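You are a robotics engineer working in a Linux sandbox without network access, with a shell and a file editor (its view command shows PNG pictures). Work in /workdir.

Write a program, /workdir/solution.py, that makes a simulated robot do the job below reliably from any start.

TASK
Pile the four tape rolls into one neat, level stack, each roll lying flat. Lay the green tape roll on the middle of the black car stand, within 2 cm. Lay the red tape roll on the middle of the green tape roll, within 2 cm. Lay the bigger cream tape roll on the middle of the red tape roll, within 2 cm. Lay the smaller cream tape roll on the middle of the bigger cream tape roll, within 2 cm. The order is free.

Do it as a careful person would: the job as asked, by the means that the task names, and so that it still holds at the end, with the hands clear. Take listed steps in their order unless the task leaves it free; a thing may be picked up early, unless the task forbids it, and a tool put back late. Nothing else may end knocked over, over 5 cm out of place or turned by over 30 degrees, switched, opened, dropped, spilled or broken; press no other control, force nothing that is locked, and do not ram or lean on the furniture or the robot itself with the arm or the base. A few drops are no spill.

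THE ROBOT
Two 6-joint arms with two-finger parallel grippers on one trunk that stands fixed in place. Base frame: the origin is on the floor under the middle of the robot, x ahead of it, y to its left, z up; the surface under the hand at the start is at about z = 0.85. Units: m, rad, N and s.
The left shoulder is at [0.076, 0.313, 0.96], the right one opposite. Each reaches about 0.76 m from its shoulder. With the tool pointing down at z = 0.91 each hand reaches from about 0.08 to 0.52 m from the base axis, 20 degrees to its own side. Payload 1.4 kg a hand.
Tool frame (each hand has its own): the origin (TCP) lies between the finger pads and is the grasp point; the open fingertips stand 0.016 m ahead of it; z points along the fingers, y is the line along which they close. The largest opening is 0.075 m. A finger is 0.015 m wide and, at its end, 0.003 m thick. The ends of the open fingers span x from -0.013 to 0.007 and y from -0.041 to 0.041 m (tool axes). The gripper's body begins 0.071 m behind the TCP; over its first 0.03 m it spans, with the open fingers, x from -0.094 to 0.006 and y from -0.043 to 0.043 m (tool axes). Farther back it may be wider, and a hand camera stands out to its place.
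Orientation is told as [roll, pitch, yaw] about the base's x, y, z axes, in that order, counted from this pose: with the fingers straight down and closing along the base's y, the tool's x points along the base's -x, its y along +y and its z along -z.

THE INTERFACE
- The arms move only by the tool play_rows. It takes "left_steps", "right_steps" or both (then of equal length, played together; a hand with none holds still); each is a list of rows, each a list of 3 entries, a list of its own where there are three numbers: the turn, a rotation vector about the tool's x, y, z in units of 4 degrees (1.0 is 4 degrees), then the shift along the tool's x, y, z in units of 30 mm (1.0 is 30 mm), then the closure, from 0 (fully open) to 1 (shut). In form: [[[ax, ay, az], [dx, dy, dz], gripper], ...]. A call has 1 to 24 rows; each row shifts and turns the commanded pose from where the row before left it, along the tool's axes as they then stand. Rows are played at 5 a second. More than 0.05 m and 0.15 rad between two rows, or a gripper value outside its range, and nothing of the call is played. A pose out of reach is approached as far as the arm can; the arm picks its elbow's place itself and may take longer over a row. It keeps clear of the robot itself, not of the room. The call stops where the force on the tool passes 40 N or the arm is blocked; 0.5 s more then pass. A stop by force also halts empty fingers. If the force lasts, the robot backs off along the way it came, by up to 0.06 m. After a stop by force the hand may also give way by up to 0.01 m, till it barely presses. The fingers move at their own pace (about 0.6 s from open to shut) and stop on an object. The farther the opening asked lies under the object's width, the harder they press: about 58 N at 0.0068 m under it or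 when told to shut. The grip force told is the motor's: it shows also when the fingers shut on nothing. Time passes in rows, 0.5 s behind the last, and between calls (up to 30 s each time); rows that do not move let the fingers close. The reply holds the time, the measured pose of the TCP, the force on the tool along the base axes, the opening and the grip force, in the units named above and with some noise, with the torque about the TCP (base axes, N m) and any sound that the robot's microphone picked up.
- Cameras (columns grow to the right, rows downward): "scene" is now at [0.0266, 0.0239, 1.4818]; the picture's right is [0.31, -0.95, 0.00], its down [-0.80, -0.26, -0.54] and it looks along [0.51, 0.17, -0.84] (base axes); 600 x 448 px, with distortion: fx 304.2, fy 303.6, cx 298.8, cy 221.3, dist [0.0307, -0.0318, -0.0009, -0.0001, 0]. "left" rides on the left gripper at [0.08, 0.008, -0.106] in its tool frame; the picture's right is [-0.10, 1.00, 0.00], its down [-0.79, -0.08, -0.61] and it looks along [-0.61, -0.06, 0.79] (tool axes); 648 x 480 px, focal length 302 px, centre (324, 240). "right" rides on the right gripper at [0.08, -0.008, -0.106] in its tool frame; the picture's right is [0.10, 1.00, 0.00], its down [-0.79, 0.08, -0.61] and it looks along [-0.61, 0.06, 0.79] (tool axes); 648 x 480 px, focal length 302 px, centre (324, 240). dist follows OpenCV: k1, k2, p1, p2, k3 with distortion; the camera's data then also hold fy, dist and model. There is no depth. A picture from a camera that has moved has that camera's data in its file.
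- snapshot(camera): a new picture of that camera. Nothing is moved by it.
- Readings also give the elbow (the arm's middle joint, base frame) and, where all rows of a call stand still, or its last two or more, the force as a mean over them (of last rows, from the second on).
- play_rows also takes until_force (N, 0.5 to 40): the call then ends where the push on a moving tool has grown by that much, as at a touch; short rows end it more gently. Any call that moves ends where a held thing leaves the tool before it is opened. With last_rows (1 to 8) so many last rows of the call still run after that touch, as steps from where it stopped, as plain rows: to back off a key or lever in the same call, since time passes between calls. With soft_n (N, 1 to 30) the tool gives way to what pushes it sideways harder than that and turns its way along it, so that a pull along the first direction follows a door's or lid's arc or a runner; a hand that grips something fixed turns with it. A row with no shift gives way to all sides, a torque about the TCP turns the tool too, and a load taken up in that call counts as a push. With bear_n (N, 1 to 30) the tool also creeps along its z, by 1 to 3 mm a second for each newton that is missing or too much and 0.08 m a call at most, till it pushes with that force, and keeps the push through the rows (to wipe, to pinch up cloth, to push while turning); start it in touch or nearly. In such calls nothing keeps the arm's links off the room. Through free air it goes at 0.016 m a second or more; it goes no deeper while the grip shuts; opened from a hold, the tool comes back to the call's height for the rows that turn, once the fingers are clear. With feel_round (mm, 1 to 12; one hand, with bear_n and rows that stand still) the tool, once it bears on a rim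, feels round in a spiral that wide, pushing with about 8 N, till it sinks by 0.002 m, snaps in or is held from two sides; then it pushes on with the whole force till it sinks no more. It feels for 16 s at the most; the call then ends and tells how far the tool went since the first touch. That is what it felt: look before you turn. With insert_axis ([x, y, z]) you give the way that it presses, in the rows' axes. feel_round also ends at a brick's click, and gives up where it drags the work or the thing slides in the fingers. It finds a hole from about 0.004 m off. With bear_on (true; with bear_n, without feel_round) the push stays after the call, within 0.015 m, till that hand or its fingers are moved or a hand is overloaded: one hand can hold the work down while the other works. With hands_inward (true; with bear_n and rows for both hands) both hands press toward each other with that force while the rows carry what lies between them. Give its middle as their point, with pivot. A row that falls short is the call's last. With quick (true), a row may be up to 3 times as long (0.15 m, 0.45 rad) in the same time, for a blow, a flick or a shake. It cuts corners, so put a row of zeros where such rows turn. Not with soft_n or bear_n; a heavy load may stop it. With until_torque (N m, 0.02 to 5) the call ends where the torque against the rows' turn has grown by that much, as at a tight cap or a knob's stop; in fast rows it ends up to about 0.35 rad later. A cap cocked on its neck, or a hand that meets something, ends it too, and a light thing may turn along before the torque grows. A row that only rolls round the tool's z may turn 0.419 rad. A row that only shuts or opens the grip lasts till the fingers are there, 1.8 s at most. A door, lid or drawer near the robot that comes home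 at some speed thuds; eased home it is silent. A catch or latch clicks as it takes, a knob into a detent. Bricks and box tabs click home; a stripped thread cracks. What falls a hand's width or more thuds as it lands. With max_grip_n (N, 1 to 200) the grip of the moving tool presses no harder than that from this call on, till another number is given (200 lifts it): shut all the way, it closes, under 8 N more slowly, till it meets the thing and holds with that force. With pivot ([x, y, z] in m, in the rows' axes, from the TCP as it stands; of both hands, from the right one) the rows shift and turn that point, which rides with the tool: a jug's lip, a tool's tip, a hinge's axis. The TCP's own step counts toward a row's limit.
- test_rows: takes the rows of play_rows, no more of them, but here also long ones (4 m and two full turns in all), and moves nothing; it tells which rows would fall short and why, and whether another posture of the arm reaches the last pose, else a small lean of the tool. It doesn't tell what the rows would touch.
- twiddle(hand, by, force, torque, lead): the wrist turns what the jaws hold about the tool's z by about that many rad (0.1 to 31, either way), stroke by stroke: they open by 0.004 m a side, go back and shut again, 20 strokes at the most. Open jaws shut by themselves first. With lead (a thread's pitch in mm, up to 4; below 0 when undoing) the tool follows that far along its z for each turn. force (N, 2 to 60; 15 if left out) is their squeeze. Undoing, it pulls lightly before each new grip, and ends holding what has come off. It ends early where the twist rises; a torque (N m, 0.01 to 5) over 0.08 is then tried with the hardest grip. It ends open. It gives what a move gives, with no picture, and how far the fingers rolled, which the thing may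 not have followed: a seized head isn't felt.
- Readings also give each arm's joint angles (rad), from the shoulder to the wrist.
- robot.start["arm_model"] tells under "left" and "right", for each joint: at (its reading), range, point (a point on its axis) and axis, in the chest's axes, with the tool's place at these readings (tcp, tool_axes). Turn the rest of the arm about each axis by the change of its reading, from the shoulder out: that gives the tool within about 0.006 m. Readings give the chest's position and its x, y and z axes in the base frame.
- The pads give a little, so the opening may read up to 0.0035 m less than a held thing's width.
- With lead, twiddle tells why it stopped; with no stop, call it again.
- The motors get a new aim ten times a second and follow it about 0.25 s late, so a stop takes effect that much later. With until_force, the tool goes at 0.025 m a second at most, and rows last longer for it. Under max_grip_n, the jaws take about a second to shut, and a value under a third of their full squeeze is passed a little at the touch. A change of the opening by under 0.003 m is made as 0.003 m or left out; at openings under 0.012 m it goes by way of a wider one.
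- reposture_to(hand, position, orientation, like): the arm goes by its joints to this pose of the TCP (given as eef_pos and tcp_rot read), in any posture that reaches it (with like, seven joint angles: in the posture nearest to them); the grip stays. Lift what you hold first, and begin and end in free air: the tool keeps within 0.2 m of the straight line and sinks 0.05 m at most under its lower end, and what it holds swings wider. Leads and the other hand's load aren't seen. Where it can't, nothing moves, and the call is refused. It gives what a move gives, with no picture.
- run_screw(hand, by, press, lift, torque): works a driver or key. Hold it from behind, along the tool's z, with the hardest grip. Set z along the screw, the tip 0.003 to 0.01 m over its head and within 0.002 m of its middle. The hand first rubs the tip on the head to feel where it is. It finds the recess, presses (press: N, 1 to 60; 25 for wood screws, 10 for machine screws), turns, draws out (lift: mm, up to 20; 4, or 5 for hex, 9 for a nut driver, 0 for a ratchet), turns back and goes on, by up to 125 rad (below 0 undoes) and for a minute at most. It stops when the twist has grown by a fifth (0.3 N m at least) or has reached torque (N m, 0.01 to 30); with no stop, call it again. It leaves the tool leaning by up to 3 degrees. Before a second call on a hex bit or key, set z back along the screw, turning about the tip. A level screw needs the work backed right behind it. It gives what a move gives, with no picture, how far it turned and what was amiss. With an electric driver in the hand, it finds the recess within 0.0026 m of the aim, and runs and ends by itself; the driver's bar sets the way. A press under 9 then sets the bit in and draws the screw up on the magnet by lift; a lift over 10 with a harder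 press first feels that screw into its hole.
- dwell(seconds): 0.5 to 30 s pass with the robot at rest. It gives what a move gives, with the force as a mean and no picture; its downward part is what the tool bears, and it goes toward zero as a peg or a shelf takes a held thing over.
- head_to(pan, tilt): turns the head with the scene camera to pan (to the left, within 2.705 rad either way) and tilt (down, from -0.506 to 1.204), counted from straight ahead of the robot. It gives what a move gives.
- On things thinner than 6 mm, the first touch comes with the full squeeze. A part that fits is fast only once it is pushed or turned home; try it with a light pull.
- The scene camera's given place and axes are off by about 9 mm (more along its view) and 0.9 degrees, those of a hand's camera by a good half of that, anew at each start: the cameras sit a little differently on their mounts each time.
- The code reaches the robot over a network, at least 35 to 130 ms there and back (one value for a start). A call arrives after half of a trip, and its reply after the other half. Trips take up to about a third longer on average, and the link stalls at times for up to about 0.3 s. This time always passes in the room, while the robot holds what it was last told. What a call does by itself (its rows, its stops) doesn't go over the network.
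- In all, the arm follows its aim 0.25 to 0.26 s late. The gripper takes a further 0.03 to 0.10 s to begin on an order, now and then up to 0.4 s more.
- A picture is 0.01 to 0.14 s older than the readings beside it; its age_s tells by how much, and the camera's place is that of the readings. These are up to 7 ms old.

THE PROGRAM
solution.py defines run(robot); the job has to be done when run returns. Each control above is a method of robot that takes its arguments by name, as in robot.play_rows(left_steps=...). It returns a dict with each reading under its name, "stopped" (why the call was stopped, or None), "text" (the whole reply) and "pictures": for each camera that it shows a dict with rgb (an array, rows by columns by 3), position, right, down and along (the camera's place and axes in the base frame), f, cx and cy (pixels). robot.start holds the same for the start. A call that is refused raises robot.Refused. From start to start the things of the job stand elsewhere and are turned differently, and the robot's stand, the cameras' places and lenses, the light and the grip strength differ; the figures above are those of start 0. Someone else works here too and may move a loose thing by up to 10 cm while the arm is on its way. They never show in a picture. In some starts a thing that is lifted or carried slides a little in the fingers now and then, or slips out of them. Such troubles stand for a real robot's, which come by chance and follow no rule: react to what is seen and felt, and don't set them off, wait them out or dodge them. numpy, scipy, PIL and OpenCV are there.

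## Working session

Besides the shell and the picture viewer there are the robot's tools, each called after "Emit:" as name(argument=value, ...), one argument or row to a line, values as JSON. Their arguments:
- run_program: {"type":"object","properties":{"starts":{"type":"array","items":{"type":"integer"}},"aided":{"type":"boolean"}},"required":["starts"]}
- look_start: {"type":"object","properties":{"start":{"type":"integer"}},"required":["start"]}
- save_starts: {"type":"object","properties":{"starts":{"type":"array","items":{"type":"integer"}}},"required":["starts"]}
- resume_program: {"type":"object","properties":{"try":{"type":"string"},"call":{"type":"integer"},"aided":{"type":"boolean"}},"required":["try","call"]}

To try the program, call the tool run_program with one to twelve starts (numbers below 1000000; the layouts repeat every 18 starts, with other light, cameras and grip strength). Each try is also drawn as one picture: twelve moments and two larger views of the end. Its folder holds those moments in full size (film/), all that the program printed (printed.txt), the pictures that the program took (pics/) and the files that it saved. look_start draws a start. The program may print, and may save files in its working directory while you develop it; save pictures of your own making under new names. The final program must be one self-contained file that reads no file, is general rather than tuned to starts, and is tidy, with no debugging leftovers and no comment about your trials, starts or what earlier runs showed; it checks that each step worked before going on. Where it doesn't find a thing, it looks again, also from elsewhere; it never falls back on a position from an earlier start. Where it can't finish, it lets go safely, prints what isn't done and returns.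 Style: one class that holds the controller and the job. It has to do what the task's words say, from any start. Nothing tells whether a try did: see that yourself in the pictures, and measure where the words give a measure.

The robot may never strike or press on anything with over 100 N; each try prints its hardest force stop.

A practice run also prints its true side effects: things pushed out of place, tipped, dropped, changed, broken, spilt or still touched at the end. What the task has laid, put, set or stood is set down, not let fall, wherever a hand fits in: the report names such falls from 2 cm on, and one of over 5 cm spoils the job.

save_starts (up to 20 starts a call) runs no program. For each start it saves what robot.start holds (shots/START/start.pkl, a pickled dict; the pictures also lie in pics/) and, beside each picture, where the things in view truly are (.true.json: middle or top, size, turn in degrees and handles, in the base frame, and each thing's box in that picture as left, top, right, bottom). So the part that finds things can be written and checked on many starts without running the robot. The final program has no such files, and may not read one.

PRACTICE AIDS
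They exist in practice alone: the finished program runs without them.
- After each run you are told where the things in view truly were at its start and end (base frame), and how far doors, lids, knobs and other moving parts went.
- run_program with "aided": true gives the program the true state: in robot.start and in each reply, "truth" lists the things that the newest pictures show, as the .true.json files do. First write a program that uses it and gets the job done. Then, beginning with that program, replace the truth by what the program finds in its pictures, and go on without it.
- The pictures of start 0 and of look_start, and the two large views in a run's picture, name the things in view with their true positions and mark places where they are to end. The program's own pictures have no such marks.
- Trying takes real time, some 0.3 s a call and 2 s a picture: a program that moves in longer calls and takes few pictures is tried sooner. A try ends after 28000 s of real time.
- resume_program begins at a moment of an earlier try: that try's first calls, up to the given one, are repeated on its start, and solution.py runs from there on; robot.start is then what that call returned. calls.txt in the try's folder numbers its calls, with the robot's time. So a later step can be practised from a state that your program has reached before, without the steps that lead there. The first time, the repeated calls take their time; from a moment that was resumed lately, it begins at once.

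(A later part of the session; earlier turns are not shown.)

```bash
        centres = np.concatenate([position[..., None, :] + balls[:, :3] @ np.swapaxes(axes, -1, -2),
                                  np.stack(links, -2)], -2)
        radii = np.r_[balls[:, 3], np.full(len(links), 0.038)]
        room = centres[..., 0, 2] - radii[0] - BENCH_Z + 0.004
        for thing in things:
            offset = centres[..., :2] - thing["at"][:2]
            if thing["name"] == STAND:
                beyond = np.abs(offset @ thing["pose"][:2, :2]) - STAND_PLATES[1][:2]
                level = np.linalg.norm(np.maximum(beyond, 0.0), axis=-1)
            else:
                level = np.maximum(np.linalg.norm(offset, axis=-1) - ROLLS[thing["name"]]["radius"], 0.0)
            above = np.maximum(centres[..., 2] - self.top_of(thing), 0.0)
            room = np.minimum(room, (np.hypot(level, above) - radii).min(-1))
        return room

    # ------------------------------------------------------------------ planning

    @staticmethod
    def opening(name):
        return min(MAX_GAP, 2 * ROLLS[name]["radius"] + 0.026)

    @staticmethod
    def grip_point(name, middle, axes):
        """Where the TCP is when the pads hold a roll, with their tips above its lower face."""
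        height = ROLLS[name]["height"]
        position = middle - axes @ PAD_POINT
        position[..., 2] = middle[..., 2] - height / 2 + 0.001 + 0.19 * height - (axes @ FINGER_TIP)[..., 2]
        return position

    def pose_costs(self, side, name, middles, tilts=TILTS):
        """For each middle and tilt: the cost of handling the roll there, and the best heading."""
        middles = middles[:, None, None]
        headings = self.bearing(side, middles) + SWINGS + 0 * tilts[:, None]
        axes = tool_axes(headings, tilts[:, None])
        position = self.grip_point(name, middles, axes)
        reach, travel, _ = self.posture(side, position, axes)
        others = [thing for other, thing in self.things.items() if other != name]
        beside = [thing for thing in others if self.top_of(thing) > middles[..., 2].min()]
        drawn_back = position + 0.025 * (UP - unit(axes[..., 2] * [1, 1, 0]))
        room = np.min([self.clearance(side, position, axes, others),
                       self.clearance(side, drawn_back, axes, others),
                       self.clearance(side, position, axes, beside, self.opening(name)) + 0.005], axis=0)
        cost = (np.abs(SWINGS) + 3 * ramp(-reach, -0.025, 0.0) ** 2 + 2 * ramp(-travel, -0.15, 0.0)
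                + 4 * ramp(-room, -0.035, 0.0) ** 2
                + 1500 * (np.maximum(0.002 - reach, 0) + np.maximum(0.008 - room, 0) + np.maximum(-0.1 * travel, 0)))
        best = cost.argmin(-1)[..., None]
        return np.take_along_axis(cost, best, -1)[..., 0], np.take_along_axis(headings, best, -1)[..., 0]

    def seat(self, name, support):
        """The middle of a roll that lies centred on a support."""
        return np.r_[support["at"][:2], self.top_of(support) + ROLLS[name]["height"] / 2]

    def free_spots(self, name):
        """Bare places on the bench where a roll can be put down to be taken anew."""
        spots = self.bare_spots + UP * ROLLS[name]["height"] / 2
        for other, thing in self.things.items():
            if other != name:
                size = 0.08 if other == STAND else ROLLS[other]["radius"]
                far = np.linalg.norm((spots - thing["at"])[:, :2], axis=1)
                spots = spots[far > size + ROLLS[name]["radius"] + 0.03]
        return spots

    def onward_costs(self, name, spots):
        """The cost of taking a roll from each spot straight to the stack."""
        goal = self.seat(name, self.support_of(name))[None]
        return np.min([self.pose_costs(side, name, spots)[0] + self.pose_costs(side, name, goal)[0]
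                       + self.tilt_costs(TILTS) for side in SIDES], axis=(0, 2))

    @staticmethod
    def tilt_costs(tilts):
        return 2.0 * (tilts / TILTS[-1]) ** 3

    def plan_pick(self, name, sides):
        """The hand and its axes for a grasp, with an eye to where the roll has to go."""
        middle = self.things[name]["at"][None]
        goal = self.seat(name, self.support_of(name))[None]
        spots = self.free_spots(name)
        onward = self.onward_costs(name, spots)[:, None] + 4.0 if len(spots) else None
        plans = []
        for side in sides:
            cost, headings = self.pose_costs(side, name, middle)
            after = self.pose_costs(side, name, goal)[0][0]
            if len(spots):
                after = np.minimum(after, (self.pose_costs(side, name, spots)[0] + onward).min(0))
            total = cost[0] + after + self.tilt_costs(TILTS)
            best = total.argmin()
            plans.append((total[best], side, tool_axes(headings[0, best], TILTS[best])))
        return min(plans, key=lambda plan: plan[0])[1:]

    def plan_place(self, side, name):
        """Where the held roll goes (None for the stack, or a spot) and the tool's heading there."""
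        tilt = np.array([np.arctan2(-self.held["pose"][0, 2], -self.held["pose"][2, 2])])
        cost, headings = self.pose_costs(side, name, self.seat(name, self.support_of(name))[None], tilt)
        spots = self.free_spots(name)
        if cost[0, 0] > 6.0 and len(spots):
            spot_costs, spot_headings = self.pose_costs(side, name, spots, tilt)
            total = spot_costs[:, 0] + self.onward_costs(name, spots) + 4.0
            if total.min() < cost[0, 0]:
                return spots[total.argmin()], spot_headings[total.argmin(), 0]
        return None, headings[0, 0]

    def support_of(self, name):
        return self.things[([STAND] + ORDER)[ORDER.index(name)]]

E
cat > src/d_job.py <<'E'
    # ------------------------------------------------------------------ finding things

    def look(self, camera):
        picture = self.robot.snapshot(camera=camera)["pictures"][camera]
        return self.make_view(picture, camera if camera in SIDES else None)

    def find(self, view, name, places, on_bench=False):
        """The thing at the best of these places, fitted to the picture; None if it isn't there."""
        found = []
        for start in self.search(view, name, places, on_bench):
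            if view["side"]:
                thing = self.fit(view, start, 0.012, 0.05)
            else:
                thing = self.fit(view, start, [0.01, 0.01, 0.0005], 0.002, (3, 2.5, 2, 2))
            if thing["support"] > 0.55 and thing["shown"] > 0.2:
                found.append(thing)
        return max(found, key=lambda thing: thing["score"] + thing["support"], default=None)

    def find_near(self, view, name, middle, reach):
        """Find a thing around where it is expected. A hand's camera also judges its height."""
        step = 0.007 if name == STAND else 0.0022 if ROLLS[name]["tint"] == "cream" else 0.004
        heights = around(0.016, 0.008) if view["side"] else [0.0]
        return self.find(view, name, middle + grid(around(reach, step), around(reach, step), heights))

    def find_on_bench(self, view, name):
        step = 0.008 if name == STAND else 0.002 if ROLLS[name]["tint"] == "cream" else 0.004
        height = STAND_HEIGHT if name == STAND else ROLLS[name]["height"] / 2
        places = grid(np.arange(*WORK_AREA[0], step), np.arange(*WORK_AREA[1], step), [BENCH_Z + height])
        return self.find(view, name, places, on_bench=True)

    def find_on_stand(self, view, name):
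        """A roll that lies anywhere on the stand or on the stack."""
        stand, half = self.things[STAND], ROLLS[name]["height"] / 2
        length, width = STAND_PLATES[0][:2]
        places = [stand["at"] + grid(around(length, 0.002), around(width, 0.002), [half]) @ stand["pose"].T]
        if self.stacked:
            top = self.things[ORDER[self.stacked - 1]]
            places.append(self.seat(name, top) + grid(around(0.02, 0.002), around(0.02, 0.002), [0.0]))
        return self.find(view, name, np.vstack(places))

    def survey(self):
        """Look over the bench with the hands out of the way, till the next step's things are found."""
        for side in SIDES:
            self.park(side)
        for pan, tilt in HEAD_VIEWS:
            if np.abs(np.subtract(self.state["head pan, tilt"], (pan, tilt))).max() > 0.03:
                self.state = self.robot.head_to(pan=pan, tilt=tilt)
                self.state = self.robot.dwell(seconds=0.5)
            view = self.look("scene")
            if self.scene_shifts:
                view["position"] = view["position"] + np.median(self.scene_shifts, axis=0)
            seen = self.read_scene(view)
            if STAND in seen and (self.held or self.stacked == len(ORDER) or ORDER[self.stacked] in seen):
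                return
        self.search_with_hands(seen)

    def read_scene(self, view):
        """Bring the things' places and the stack's height up to date; gives the names seen."""
        known = self.things.get(STAND)
        stand = known and self.find_near(view, STAND, known["at"] * [1, 1, 0] + UP * (BENCH_Z + STAND_HEIGHT), 0.02)
        stand = stand or self.find_on_bench(view, STAND)
        if not stand:
            return set()
        self.things[STAND] = dict(stand, from_scene=True)
        stack = []
        for name in ORDER[:self.stacked]:
            stack.append(dict(name=name, at=self.seat(name, stack[-1] if stack else stand), pose=np.eye(3)))
        self.stacked = self.count_stack(view, stack)
        seen = {STAND, *ORDER[:self.stacked]}
        for name in ORDER[self.stacked:]:
            if self.held and name == self.held["name"]:
                continue
            raised, flat = self.find_on_stand(view, name), self.find_on_bench(view, name)
            thing = raised if raised and (not flat or raised["score"] > flat["score"] - 0.1) else flat
            if thing:
                self.things[name] = dict(thing, from_scene=True)
                seen.add(name)
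        self.bare_spots = self.find_bare_spots(view)
        return seen

    def count_stack(self, view, stack):
        """How many rolls of the stack are still seen in their places, judged from the top down."""
        above = []
        for expected in reversed(stack):
            name = expected["name"]
            places = expected["at"] + grid(around(0.024, 0.002), around(0.024, 0.002), [0.0])
            if not above:
                thing = self.find(view, name, places)
            else:
                thing = dict(expected, at=np.r_[above[-1]["at"][:2], expected["at"][2]])
            if thing:
                above.append(thing)
                self.things[name] = thing
            else:
                self.things.pop(name, None)
        return len(above)

    def find_bare_spots(self, view):
        spots = grid(np.arange(0.33, 0.58, 0.03), around(0.36, 0.03), [BENCH_Z])
        patch = grid(around(0.048, 0.008), around(0.048, 0.008), [0.0])
        light = np.nan_to_num(self.probe(view, "light", spots[:, None] + patch))
        return spots[light.min(1) > 0.6]

    def search_with_hands(self, seen):
        """Look from above with the hands' cameras for what the scene camera doesn't show."""
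        name = ORDER[min(self.stacked, len(ORDER) - 1)] if STAND in seen else STAND
        for side in SIDES if not self.held else ():
            for x, y in ((0.42, 0.34), (0.44, 0.12), (0.28, 0.12)):
                position = np.array([x, y * SIDES[side], 1.07])
                axes = tool_axes(self.bearing(side, position), np.radians(30))
                self.travel(side, self.within_reach(side, position, axes, 0.02))
                thing = self.find_on_bench(self.look(side), name)
                if thing:
                    height = STAND_HEIGHT if name == STAND else ROLLS[name]["height"] / 2
                    self.things[name] = dict(thing, at=np.r_[thing["at"][:2], BENCH_Z + height])
                    break
            self.park(side)
            if thing and name != STAND:
                return
        raise RuntimeError(f"the {name} is not to be seen")

    def sight(self, view, name, reach=None):
        """Measure a known thing with a hand's camera, and learn the wrist's error from its axis.

        With a reach it is searched for; without, it has just been measured from nearby.
        """
        known = self.things[name]
        if reach:
            thing = self.find_near(view, name, known["at"], reach)
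        else:
            thing = self.fit(view, known, 0.004, 0.012)
            if thing["support"] < 0.6:
                thing = self.find_near(view, name, known["at"], 0.02)
        if not thing:
            raise RuntimeError(f"the {name} is not where it was")
        if thing["pose"][2, 2] < np.cos(np.radians(12)):
            raise RuntimeError(f"the {name} does not lie flat")
        upright = turn_between(thing["pose"][:, 2], UP)
        hand = self.hands[view["side"]]
        hand["lean"] = view["read_tool"].T @ upright @ view["tool"]
        self.seat_camera(view)
        thing.update(at=view["tcp"] + upright @ (thing["at"] - view["tcp"]), pose=upright @ thing["pose"],
                     from_scene=False)
        if known.get("from_scene") and apart(thing["at"], known["at"]) < 0.035:
            self.learn_scene_shift((thing["at"] - known["at"]) * [1, 1, 0])
        self.things[name] = thing
        return thing

    def learn_scene_shift(self, miss):
        """Move the scene camera, and all that only it has seen, toward what a hand saw."""
        before = np.median(self.scene_shifts, axis=0) if self.scene_shifts else np.zeros(3)
        self.scene_shifts.append(before + miss)
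        for thing in self.things.values():
            if thing.get("from_scene"):
                thing["at"] = thing["at"] + np.median(self.scene_shifts, axis=0) - before

    def sight_held(self, view):
        """Measure how the roll sits in the fingers; gives it as a thing in the base frame."""
        held, tcp, tool = self.held, view["tcp"], view["tool"]
        start = dict(name=held["name"], at=tcp + tool @ held["at"], pose=tool @ held["pose"])
        thing = self.fit(view, start, 0.004, 0.04)
        if thing["support"] < 0.75:
            starts = [dict(start, at=start["at"] + tool @ [x, 0.0, z], pose=turn(tool[:, 1] * angle) @ start["pose"])
                      for x, z, angle in grid(around(0.006, 0.006), [-0.004, 0.0, 0.005, 0.01], around(0.25, 0.25))]
            thing = max([thing] + [self.fit(view, guess, 0.005, 0.1) for guess in starts],
                        key=lambda fitted: fitted["support"])
        if thing["support"] < 0.5:
            raise RuntimeError(f"the {held['name']} can't be made out in the fingers")
        held.update(at=tool.T @ (thing["at"] - tcp), pose=tool.T @ thing["pose"])
        return thing

    # ------------------------------------------------------------------ taking a roll

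    def pick(self, name):
        side, axes = self.plan_pick(name, SIDES)
        self.set_gap(side, self.opening(name))
        for _ in range(3):
            expected = self.things[name]["at"]
            self.travel(side, self.hover(side, self.grip_point(name, expected, axes), axes, HOVER))
            thing = self.sight(self.look(side), name, 0.045)
            axes = self.plan_pick(name, [side])[1]
            if apart(thing["at"], expected) < 0.02:
                break
        height = ROLLS[name]["height"]
        self.travel(side, self.hover(side, self.grip_point(name, thing["at"], axes), axes, height + 0.03))
        for standoff, tolerance in ((height + 0.006, 0.0025), (0.0, 0.002)):
            for _ in range(4):
                goal = self.hover(side, self.grip_point(name, thing["at"], axes), axes, standoff)
                self.nudge(side, *goal)
                view = self.look(side)
                thing = self.sight(view, name)
                goal = self.hover(side, self.grip_point(name, thing["at"], axes), axes, standoff)
                if np.linalg.norm(goal[0] - view["tcp"]) < tolerance:
                    break
        miss = view["tcp"] - self.grip_point(name, thing["at"], axes)
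        if np.linalg.norm(miss) > 0.008:
            raise RuntimeError(f"the fingers don't get round the {name}")
        self.set_gap(side, 0.0)
        if abs(self.gap(side) - 2 * ROLLS[name]["radius"] + 0.002) > 0.006:
            self.set_gap(side, self.opening(name))
            raise RuntimeError(f"the grasp missed the {name}")
        tool = view["tool"]
        self.held = dict(side=side, name=name, at=tool.T @ (thing["at"] - view["tcp"]) * [1, 0, 1],
                         pose=tool.T, floor=thing["at"][2] - height / 2)
        self.withdraw(side, 0.04)
        self.sight_held(self.look(side))

    # ------------------------------------------------------------------ laying it down

    def carrying_pose(self, middle, heading):
        """The tool's pose that holds the roll level with its middle at a place."""
        normal = self.held["pose"][:, 2]
        axes = tool_axes(heading, np.arctan2(-normal[0], -normal[2]))
        axes = turn_between(axes @ normal, UP) @ axes
        return middle - axes @ self.held["at"], axes

    def place(self):
        side, name = self.held["side"], self.held["name"]
        spot, heading = self.plan_place(side, name)
        if spot is None:
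            self.lay_on_stack(side, name, heading)
        else:
            self.lay_on_bench(side, name, spot, heading)

    def lay_on_stack(self, side, name, heading):
        below = self.support_of(name)["name"]

        def goal(standoff):
            return self.hover(side, *self.carrying_pose(self.seat(name, self.things[below]), heading), standoff)

        def measure(reach=None):
            view = self.look(side)
            roll = self.sight_held(view)
            self.sight(self.behind(view, [roll]), below, reach)
            return view["tcp"]

        for _ in range(3):
            expected = self.things[below]["at"]
            self.travel(side, goal(HOVER))
            measure(0.045)
            if apart(self.things[below]["at"], expected) < 0.02:
                break
        self.move(side, goal(0.04), step=0.02)
        for standoff, tolerance in ((0.022, 0.004), (0.007, 0.0015)):
            for _ in range(4):
                self.nudge(side, *goal(standoff))
                tcp = measure()
                if apart(goal(standoff)[0], tcp) < tolerance:
                    break
        if apart(goal(standoff)[0], self.carrying_pose(self.seat(name, self.things[below]), heading)[0]) > 0.006:
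            raise RuntimeError(f"the {side} arm doesn't reach the stack")
        self.nudge(side, *goal(-0.001), rounds=1)
        for _ in range(3):
            tcp = measure()
            if tcp[2] - goal(0.0)[0][2] < 0.0015:
                break
            self.nudge(side, *goal(-0.001), rounds=1)
        self.let_go()
        self.check_laid(side, name)

    def lay_on_bench(self, side, name, spot, heading):
        self.travel(side, self.hover(side, *self.carrying_pose(spot, heading), 0.05))
        self.sight_held(self.look(side))
        self.lower_to_touch(side, *self.carrying_pose(spot + 0.018 * UP, heading))
        self.let_go()

    def lower_to_touch(self, side, position, axes):
        """From a pose, go down in short steps till the hand no longer follows."""
        self.move(side, (position, axes), step=0.015)
        heights = []
        for depth in np.arange(1, 18) * 0.003:
            self.move(side, (position - depth * UP, axes), step=0.015)
            heights.append(self.read_pose(side)[0][2])
            if len(heights) > 3 and heights[-3] - heights[-1] < 0.0015:
                return

    def let_go(self):
        side, name = self.held["side"], self.held["name"]
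        position, axes = self.pose(side)
        self.things[name] = dict(name=name, at=position + axes @ self.held["at"], pose=np.eye(3))
        self.held = None
        self.set_gap(side, self.opening(name))
        self.withdraw(side, ROLLS[name]["height"] + 0.025)

    def check_laid(self, side, name):
        """Count the roll as stacked if the hand's camera shows it flat and centred."""
        view = self.look(side)
        roll = self.sight(view, name, 0.015)
        support = self.sight(self.behind(view, [roll]), self.support_of(name)["name"])
        miss = self.things[name]["at"] - self.seat(name, support)
        self.tries[name] += 1
        allowed = 0.016 if self.tries[name] > 1 else 0.012 if support["name"] == STAND else 0.006
        if np.linalg.norm(miss[:2]) > allowed or abs(miss[2]) > 0.005:
            raise RuntimeError(f"the {name} lies {1000 * np.linalg.norm(miss):.0f} mm off its place")
        self.stacked += 1
        print(f"The {name} lies on the {support['name']}, {1000 * np.linalg.norm(miss[:2]):.0f} mm off its middle.")

    # ------------------------------------------------------------------ the job

    def do_job(self):
        for _ in range(MAX_ROUNDS):
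            try:
                self.survey()
                if self.stacked == len(ORDER):
                    print("The four rolls are stacked on the car stand.")
                    return
                if not self.held:
                    self.pick(ORDER[self.stacked])
                self.place()
            except (RuntimeError, self.robot.Refused) as trouble:
                print(f"Looking again: {trouble}.")
        print("Not done: " + ", ".join(ORDER[self.stacked:]))


def run(robot):
    TapeStacker(robot).do_job()
E
python3 - <<'E'
s=open('/workdir/src/c_vision.py').read()
a=s.index("    def search(self");b=s.index("    # ------------------------------------------------------------------ edge fit")
s=s[:a]+'''    def search(self, view, name, places, on_bench):
        """Up to three likely, distinct places for a thing, as things with a score."""
        places = np.vstack([part[self.promising(view, name, part)]
                            for part in np.array_split(places, len(places) // 20000 + 1)])
        if not len(places):
            return []
        parts = np.array_split(places, len(places) // 5000 + 1)
        yaws = np.arange(18) * np.pi / 18 if name == STAND else np.zeros(1)
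        scores = np.array([np.concatenate([self.stand_scores(view, part, yaw) if name == STAND
                                           else self.roll_scores(view, name, part, on_bench)
                                           for part in parts]) for yaw in yaws])
        yaws, scores, found = yaws[scores.argmax(0)], scores.max(0), []
        while len(found) < 3 and scores.max() > (0.45 if name == STAND else 0.3):
            best = scores.argmax()
            found.append(dict(name=name, at=places[best], pose=turn(UP * yaws[best]), score=scores[best]))
            scores[np.linalg.norm(places - places[best], axis=1) < 0.02] = 0.0
        return found

    def promising(self, view, name, places):
        """A quick test that rules out most places: some of the thing's colour has to be there."""
        cross = np.array([[1, 0, 0], [0, 1, 0], [-1, 0, 0], [0, -1, 0]])
        if name == STAND:
            light = self.probe(view, "light", places[:, None] + 0.034 * cross)
            return ((light > 0.7).sum(1) < 2) & (light < 0.7).any(1)
        roll = ROLLS[name]
        face = places[:, None] + UP * roll["height"] / 2
        if roll["tint"] == "cream":
            return (self.probe(view, "light", face + 0.4 * roll["core"] * cross) < 0.75).any(1)
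        return (self.probe(view, roll["tint"], face + 0.026 * cross) > 0.4).any(1)

'''+s[b:]
s=s.replace("def roll_scores(self, view, name, middles):","def roll_scores(self, view, name, middles, on_bench):")
s=s.replace('''        if roll["tint"] != "cream":
            tint''','''        clear = 1.0
        if on_bench:
            clear = ramp(self.average(ramp(self.probe(view, "light", outside), 0.4, 0.65), 1.0), 0.3, 0.75)
        if roll["tint"] != "cream":
            tint''')
s=s.replace("return taped - self.average(self.probe(view, tint, bare), 0.3)","return clear * (taped - self.average(self.probe(view, tint, bare), 0.3))")
s=s.replace("return contrast / 0.6 * lit","return clear * contrast / 0.6 * lit")
open('/workdir/src/c_vision.py','w').write(s)
E
cat > dev/debug.py <<'E'


# ---------------- development only
import pickle, time, builtins, traceback
_out=open('out.txt','w')
def print(*a):
    builtins.print(*a,file=_out,flush=True)
np.set_printoptions(precision=4,suppress=True,linewidth=170)
class Spy:
    def __init__(s,r): s.r=r; s.start=r.start; s.Refused=r.Refused; s.n=0; s.truth=r.start.get('truth')
    def __getattr__(s,k):
        def f(**kw):
            o=getattr(s.r,k)(**kw); s.n+=1
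            if o.get('truth'): s.truth=o['truth']
            for l in o['text'].split('\n'):
                if not l.startswith(('left_','right_','time','chest','head pan','taken','left joints','right joints')): print('   !!',s.n,l[:230])
            if o.get('stopped'): print('   !! stopped',o['stopped'])
            return o
        return f
mm=lambda v:np.round(np.asarray(v)*1e3,1)
class Debug(TapeStacker):
    log=[];k=0
    def look(s,c):
        v=super().look(c); s.k+=1; v['k']=s.k; v['drawn']=np.clip(v['image'][...,::-1]*190,0,255).astype(np.uint8).copy()
        tr=[(t['name'][:4],t['centre'],t.get('tilt')) for t in (s.robot.truth or []) if 'tape' in t['name'] or 'stand' in t['name']]
        print(f" #{s.k} call {s.robot.n} t={s.state['time']:.0f} {c}", (f"tcp {v['tcp']} F {s.state[c+'_force']} gap {v['gap']}" if c!='scene' else tr))
        s.log.append(dict(k=s.k,cam=c,state={k:x for k,x in s.state.items() if k not in('pictures','truth')},hands=pickle.loads(pickle.dumps(s.hands)),held=pickle.loads(pickle.dumps(s.held)),things=pickle.loads(pickle.dumps(s.things)),stacked=s.stacked,shifts=list(s.scene_shifts),truth=s.robot.truth))
        s.draw(v,None); return v
    def draw(s,v,t,col=(255,0,255)):
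        if t:
            P=s.outline(v,t)[0];u=s.project(v,P);ok=s.visible(v,P[None],u[None])[0]
            for x in u[ok]: cv2.circle(v['drawn'],tuple(np.round(x).astype(int).tolist()),0,col)
        cv2.putText(v['drawn'],str(v['k']),(5,25),0,0.8,(0,255,255),2)
        cv2.imwrite('v%03d.jpg'%v['k'],v['drawn'])
    def sight(s,v,name,reach=None,**kw):
        k=s.things[name]['at']; t=super().sight(v,name,reach,**kw); s.draw(v,t)
        h=s.hands[v['side']]
        print(f"    {name}: {t['at']} d {mm(t['at']-k)} sup {t['support']:.2f} shown {t['shown']:.2f} sc {t.get('score',0):.2f} lean {np.degrees(turn_vector(h['lean'])).round(1)}", ('mount %s'%mm(h['mount_shifts'][-1]) if reach and h['mount_shifts'] else ''))
        return t
    def sight_held(s,v):
        t=super().sight_held(v); s.draw(v,t,(255,255,0))
        print(f"    held {t['at']} in tool {mm(s.held['at'])} n {s.held['pose'][:,2].round(3)} tilt {np.degrees(np.arccos(t['pose'][2,2])):.1f} sup {t['support']:.2f}")
        return t
    def read_scene(s,v):
        seen=super().read_scene(v)
        for n in seen: s.draw(v,s.things[n])
        print('    scene',s.stacked,' | '.join(f"{n[:5]} {s.things[n]['at'].round(3)} {s.things[n].get('score',0):.2f}/{s.things[n].get('support',0):.2f}" for n in [STAND]+ORDER if n in seen))
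        return seen
    def plan_pick(s,name,sides):
        r=super().plan_pick(name,sides); print('  plan',name,r[0],'tilt %.0f'%np.degrees(np.arccos(-r[1][2,2])),'swing %.0f'%np.degrees(np.arctan2(r[1][1,2],r[1][0,2])-s.bearing(r[0],s.things[name]['at']))); return r
    def plan_place(s,side,name):
        r=super().plan_place(side,name); print('  place',r); return r
    def set_gap(s,side,g):
        super().set_gap(side,g); print('  gap',g,'->',s.gap(side),s.state[side+'_grasp_force'])
def run(robot):
    d=Debug(Spy(robot))
    try: d.do_job()
    except Exception: print(traceback.format_exc()); raise
    finally: pickle.dump(d.log,open('log.pkl','wb'))
E
cat > build.sh <<'E'
cd /workdir; cat src/a_head.py src/b_motion.py src/c_vision.py src/d_job.py > dev/core.py
if [ "$1" = final ]; then cp dev/core.py solution.py; else cat dev/core.py dev/debug.py > solution.py; fi
python3 -m py_compile solution.py
E
sh build.sh
cat > dev/t3.py <<'E'
import sys,pickle,json,time,types
exec(open('dev/core.py').read())
exec('def truth'+open('dev/t1.py').read().split('def truth')[1].split('def mkT')[0])
np.set_printoptions(precision=3,suppress=True,linewidth=160)
for s in range(18):
    d=pickle.load(open(f'shots/{s}/start.pkl','rb'));t=TapeStacker(types.SimpleNamespace(start=d));tr=truth(s)
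    t0=time.time();v=t.make_view(d['pictures']['scene']);seen=t.read_scene(v)
    line=f'{s:2d} '+' | '.join(f"{t.things[n]['score']:.2f}/{t.things[n]['support']:.2f} {np.linalg.norm(t.things[n]['at']-tr[n])*1e3:3.0f}" if n in seen else '      -      ' for n in [STAND]+ORDER)+' %.1fs '%(time.time()-t0)
    yaw=[x['yaw'] for x in json.load(open(f'shots/{s}/pics/000_scene.true.json'))['things']+json.load(open(f'shots/{s}/pics/000_right.true.json'))['things'] if x['name']=='car stand'][0]
    t.things={n:dict(name=n,at=tr[n],pose=turn(UP*np.radians(yaw))) for n in tr}
    t.bare_spots=grid(np.arange(0.33, 0.58, 0.03), around(0.36, 0.03), [BENCH_Z]);t0=time.time()
    for n in ORDER:
        for leg in range(3):
            side,ax=t.plan_pick(n,SIDES);tilt=np.arccos(-ax[2,2]);c=t.pose_costs(side,n,t.things[n]['at'][None],np.array([tilt]))[0][0,0]
            t.held=dict(name=n,side=side,pose=ax.T);spot,hd=t.plan_place(side,n);t.held=None
            goal=t.seat(n,t.support_of(n)) if spot is None else spot
            c2=t.pose_costs(side,n,goal[None],np.array([tilt]))[0][0,0]
            line+=f" {side[0]}{np.degrees(tilt):.0f}({c:.1f},{c2:.1f}){'' if spot is None else '>'}"
            t.things[n]['at']=goal
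            if spot is None:break
    print(line,'%.1fs'%(time.time()-t0))
E
python3 dev/t3.py
```

```text
 0 0.93/0.99  21 | 0.85/0.98  18 | 0.72/0.97  19 | 0.85/0.96  23 | 0.64/0.87  26 2.0s  l24(0.0,0.0) l24(0.0,0.0) l37(2.1,0.0) r33(0.2,0.0) 4.1s
 1 0.84/1.00  16 | 0.81/0.99  13 | 0.72/0.98  14 | 0.92/0.97  17 | 0.73/0.87  18 1.4s  r18(0.0,0.0) l29(0.0,0.0) l37(0.0,0.0) r33(0.4,0.0) 3.7s
 2 1.00/1.00   8 | 0.81/0.98   7 | 0.62/0.97   7 | 0.84/0.97  10 | 0.49/0.89  10 1.4s  l18(0.0,0.0) l18(0.0,0.0) r40(0.4,0.0) r29(0.0,0.0) 3.6s
 3 0.98/1.00   9 | 0.81/0.97   7 | 0.62/0.97   6 | 0.86/0.98   8 | 0.45/0.82   9 1.6s  l12(0.0,0.0) l12(0.0,0.0) l33(0.2,0.0) r43(0.2,0.0) 3.8s
 4 1.00/0.99   7 | 0.86/0.98   7 | 0.40/0.68   9 | 0.82/0.85  13 | 0.60/0.78  14 1.8s  l24(0.0,0.0) l24(0.0,0.0) l48(1.9,0.0) r46(1.6,0.0) 3.6s
 5 0.78/0.64   7 | 0.84/0.98   7 | 0.74/0.97  11 | 0.92/0.90  10 |       -       1.7s  r12(0.0,0.0) l33(0.0,0.0) r37(0.0,0.0) r33(0.2,0.0) 3.8s
 6       -       |       -       |       -       |       -       |       -       0.4s  r12(0.0,0.0) l24(0.0,0.0) l40(0.2,0.0) r43(0.5,0.0) 3.9s
 7 1.00/1.00  14 | 0.89/0.94  12 | 0.42/0.77  12 | 1.00/0.90  13 | 0.68/0.82  15 1.8s  l29(0.0,0.0) l29(0.0,0.1) l43(0.1,0.0) r43(0.9,0.0) 4.1s
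 8       -       |       -       |       -       |       -       |       -       0.5s  l12(0.0,0.0) l12(0.0,0.0) l33(0.0,0.0) l24(0.0,0.0) 4.6s
 9 1.00/1.00   6 | 0.80/0.98   2 | 0.70/0.96   3 | 0.82/0.99   7 | 0.61/0.88   5 1.5s  r18(0.0,0.0) l29(0.0,0.0) r43(0.3,0.0) l40(0.0,0.0) 4.0s
10       -       |       -       |       -       |       -       |       -       0.5s  r12(0.0,0.0) l43(0.1,0.0) r37(0.2,0.0) r37(0.6,0.0) 4.0s
11       -       |       -       |       -       |       -       |       -       0.5s  r18(0.0,0.0) l46(0.6,0.4) r33(2.1,0.0) r43(0.3,0.0) 4.0s
12 0.99/0.95  20 | 0.89/0.98  16 | 0.82/0.98  18 | 1.04/0.99  18 | 0.69/0.90  19 1.4s  l24(0.0,0.1) l29(0.0,0.0) l29(0.0,0.0) l43(0.2,0.0) 4.0s
13 0.83/0.96   7 | 0.71/0.98  14 | 0.57/0.98  18 | 0.73/0.81  24 | 0.48/0.78  13 1.3s  l12(0.0,0.0) l12(0.0,0.0) l43(0.0,0.0) r24(0.0,0.0) 4.2s
14 1.00/0.62   5 | 0.92/0.97   7 | 0.38/0.63  10 | 0.78/0.80  12 | 0.44/0.80  12 1.9s  l29(0.0,0.0) l29(0.0,0.0) l37(0.2,0.0) r50(3.8,0.0) 4.1s
15 1.00/1.00   1 | 0.79/0.97   2 |       -       | 0.71/0.87   2 | 0.36/0.99   1 1.7s  l18(0.0,0.0) l24(0.0,0.0) l46(0.5,0.0) r46(0.9,0.0) 4.2s
16 0.87/0.73   4 | 0.77/0.98   3 | 0.64/0.98   5 | 0.94/0.96   6 | 0.36/0.66 561 2.1s  l12(0.0,0.0) l18(0.0,0.0) l29(0.0,0.0) r37(0.1,0.0) 4.5s
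17 0.89/1.00   8 | 0.86/0.97  11 | 0.63/0.96  13 | 0.65/0.90  14 | 0.40/0.71 203 2.2s  l12(0.0,0.0) l24(0.0,0.0) l43(0.5,0.0) r48(1.9,0.0) 4.0s
```

Emit:
run_program(
  starts=[0,3],
  aided=true,
)

```text
start 0: the program ran to its end; ended at 772 s after 563 calls; force stops 0; side effects: none; picture: runs/004_start0/film.png
truly, at the start (base frame, m): insulating tape middle [0.419, 0.176, 0.859], turned 130.0 degrees; car stand middle [0.474, -0.004, 0.876], turned 24.0 degrees; insulating tape middle [0.534, 0.21, 0.859], turned -52.0 degrees; masking tape roll middle [0.599, 0.036, 0.864], turned 51.0 degrees; lining tape roll middle [0.621, -0.097, 0.856], turned 148.0 degrees; front left wheel middle [0.737, -0.302, 0.88], turned to -0.0 degrees (shut 0.0, open 360.0); suspension arm middle [0.764, -0.278, 0.874], turned to -0.0 degrees (shut 0.0, open 7.0); servo lead middle [0.771, -0.363, 0.861], turned to -0.0 degrees (shut 0.0, open 50.0); suspension arm middle [0.805, -0.229, 0.874], turned to -0.0 degrees (shut 0.0, open 7.0); spare wheel middle [0.615, 0.585, 0.863], turned -50.0 degrees; steering knuckle middle [0.818, -0.203, 0.881], turned to 0.0 degrees (shut 0.0, open 16.0); front right wheel middle [0.823, -0.198, 0.88], turned to 0.0 degrees (shut 0.0, open 360.0); used cable tie middle [0.631, 0.414, 0.852], turned -70.0 degrees; spare wheel middle [0.6, 0.675, 0.863], turned -90.0 degrees; spare shock absorber middle [0.654, 0.488, 0.856], turned -78.0 degrees
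truly, at the end (base frame, m): insulating tape middle [0.473, -0.005, 0.911], turned 113.0 degrees; car stand middle [0.474, -0.004, 0.876], turned 24.0 degrees; insulating tape middle [0.474, -0.005, 0.93], turned -78.0 degrees; masking tape roll middle [0.463, 0.004, 0.954], turned 36.0 degrees; lining tape roll middle [0.621, -0.097, 0.856], turned 148.0 degrees; spare wheel middle [0.615, 0.585, 0.863], turned -50.0 degrees; spare shock absorber middle [0.654, 0.488, 0.856], turned -78.0 degrees
truly, parts that move: front left wheel turns from 0 (shut) to 360 (open) degrees: -0 at the start, -0 to -0 on the way, -0 at the end; suspension arm turns from 0 (shut) to 7 (open) degrees: -0 at the start, -0 to -0 on the way, -0 at the end; servo lead turns from 0 (shut) to 50 (open) degrees: -0 at the start, -0 to -0 on the way, -0 at the end; suspension arm turns from 0 (shut) to 7 (open) degrees: -0 at the start, -0 to -0 on the way, -0 at the end; steering knuckle turns from 0 (shut) to 16 (open) degrees: 0 at the start, 0 to 0 on the way, 0 at the end; front right wheel turns from 0 (shut) to 360 (open) degrees: 0 at the start, 0 to 0 on the way, 0 at the end; pickup wheel turns from 0 (shut) to 360 (open) degrees: -0 at the start, -0 to -0 on the way, -0 at the end; pickup wheel turns from 0 (shut) to 360 (open) degrees: -0 at the start, -0 to -0 on the way, -0 at the end
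solution.py:1110: RuntimeWarning: invalid value encountered in arccos
  print(f"    held {t['at']} in tool {mm(s.held['at'])} n {s.held['pose'][:,2].round(3)} tilt {np.degrees(np.arccos(t['pose'][2,2])):.1f} sup {t['support']:.2f}")

start 3: the program ran to its end; ended at 323 s after 189 calls; force stops 0; side effects: none; picture: runs/004_start3/film.png
truly, at the start (base frame, m): insulating tape middle [0.452, 0.253, 0.859], turned 152.0 degrees; car stand middle [0.37, 0.056, 0.876], turned 130.0 degrees; insulating tape middle [0.543, 0.217, 0.859], turned 86.0 degrees; masking tape roll middle [0.568, 0.026, 0.864], turned 176.0 degrees; lining tape roll middle [0.625, -0.006, 0.856], turned -92.0 degrees; front left wheel middle [0.687, -0.302, 0.88], turned to -0.0 degrees (shut 0.0, open 360.0); suspension arm middle [0.714, -0.278, 0.874], turned to -0.0 degrees (shut 0.0, open 7.0); suspension arm middle [0.755, -0.229, 0.874], turned to -0.0 degrees (shut 0.0, open 7.0); steering knuckle middle [0.768, -0.203, 0.881], turned to 0.0 degrees (shut 0.0, open 16.0); front right wheel middle [0.773, -0.198, 0.88], turned to 0.0 degrees (shut 0.0, open 360.0); rally car chassis middle [0.803, -0.31, 0.911], turned -39.0 degrees; battery pack middle [0.823, -0.285, 0.871], turned 141.0 degrees; rally car shell middle [0.752, -0.493, 0.89], turned -27.0 degrees; pickup wheel middle [0.743, -0.044, 0.878], turned to -0.0 degrees (shut 0.0, open 360.0); M3 by 12 screw middle [0.655, 0.049, 0.852], turned -15.0 degrees; motor fan middle [0.828, -0.36, 0.895], turned to -0.0 degrees (shut 0.0, open 360.0)
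truly, at the end (base frame, m): insulating tape middle [0.374, 0.056, 0.911], turned 120.0 degrees; car stand middle [0.37, 0.056, 0.876], turned 130.0 degrees; insulating tape middle [0.375, 0.057, 0.93], turned 58.0 degrees; masking tape roll middle [0.568, 0.026, 0.864], turned 176.0 degrees; M3 by 8 screw middle [0.576, -0.168, 0.852], turned -70.0 degrees; M3 by 10 screw middle [0.563, -0.185, 0.852], turned 40.0 degrees; pickup wheel middle [0.743, -0.044, 0.878], turned to -0.0 degrees (shut 0.0, open 360.0)
truly, parts that move: front left wheel turns from 0 (shut) to 360 (open) degrees: -0 at the start, -0 to -0 on the way, -0 at the end; suspension arm turns from 0 (shut) to 7 (open) degrees: -0 at the start, -0 to -0 on the way, -0 at the end; suspension arm turns from 0 (shut) to 7 (open) degrees: -0 at the start, -0 to -0 on the way, -0 at the end; steering knuckle turns from 0 (shut) to 16 (open) degrees: 0 at the start, 0 to 0 on the way, 0 at the end; front right wheel turns from 0 (shut) to 360 (open) degrees: 0 at the start, 0 to 0 on the way, 0 at the end; pickup wheel turns from 0 (shut) to 360 (open) degrees: -0 at the start, -0 to -0 on the way, -0 at the end; motor fan turns from 0 (shut) to 360 (open) degrees: -0 at the start, -0 to -0 on the way, -0 at the end
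```

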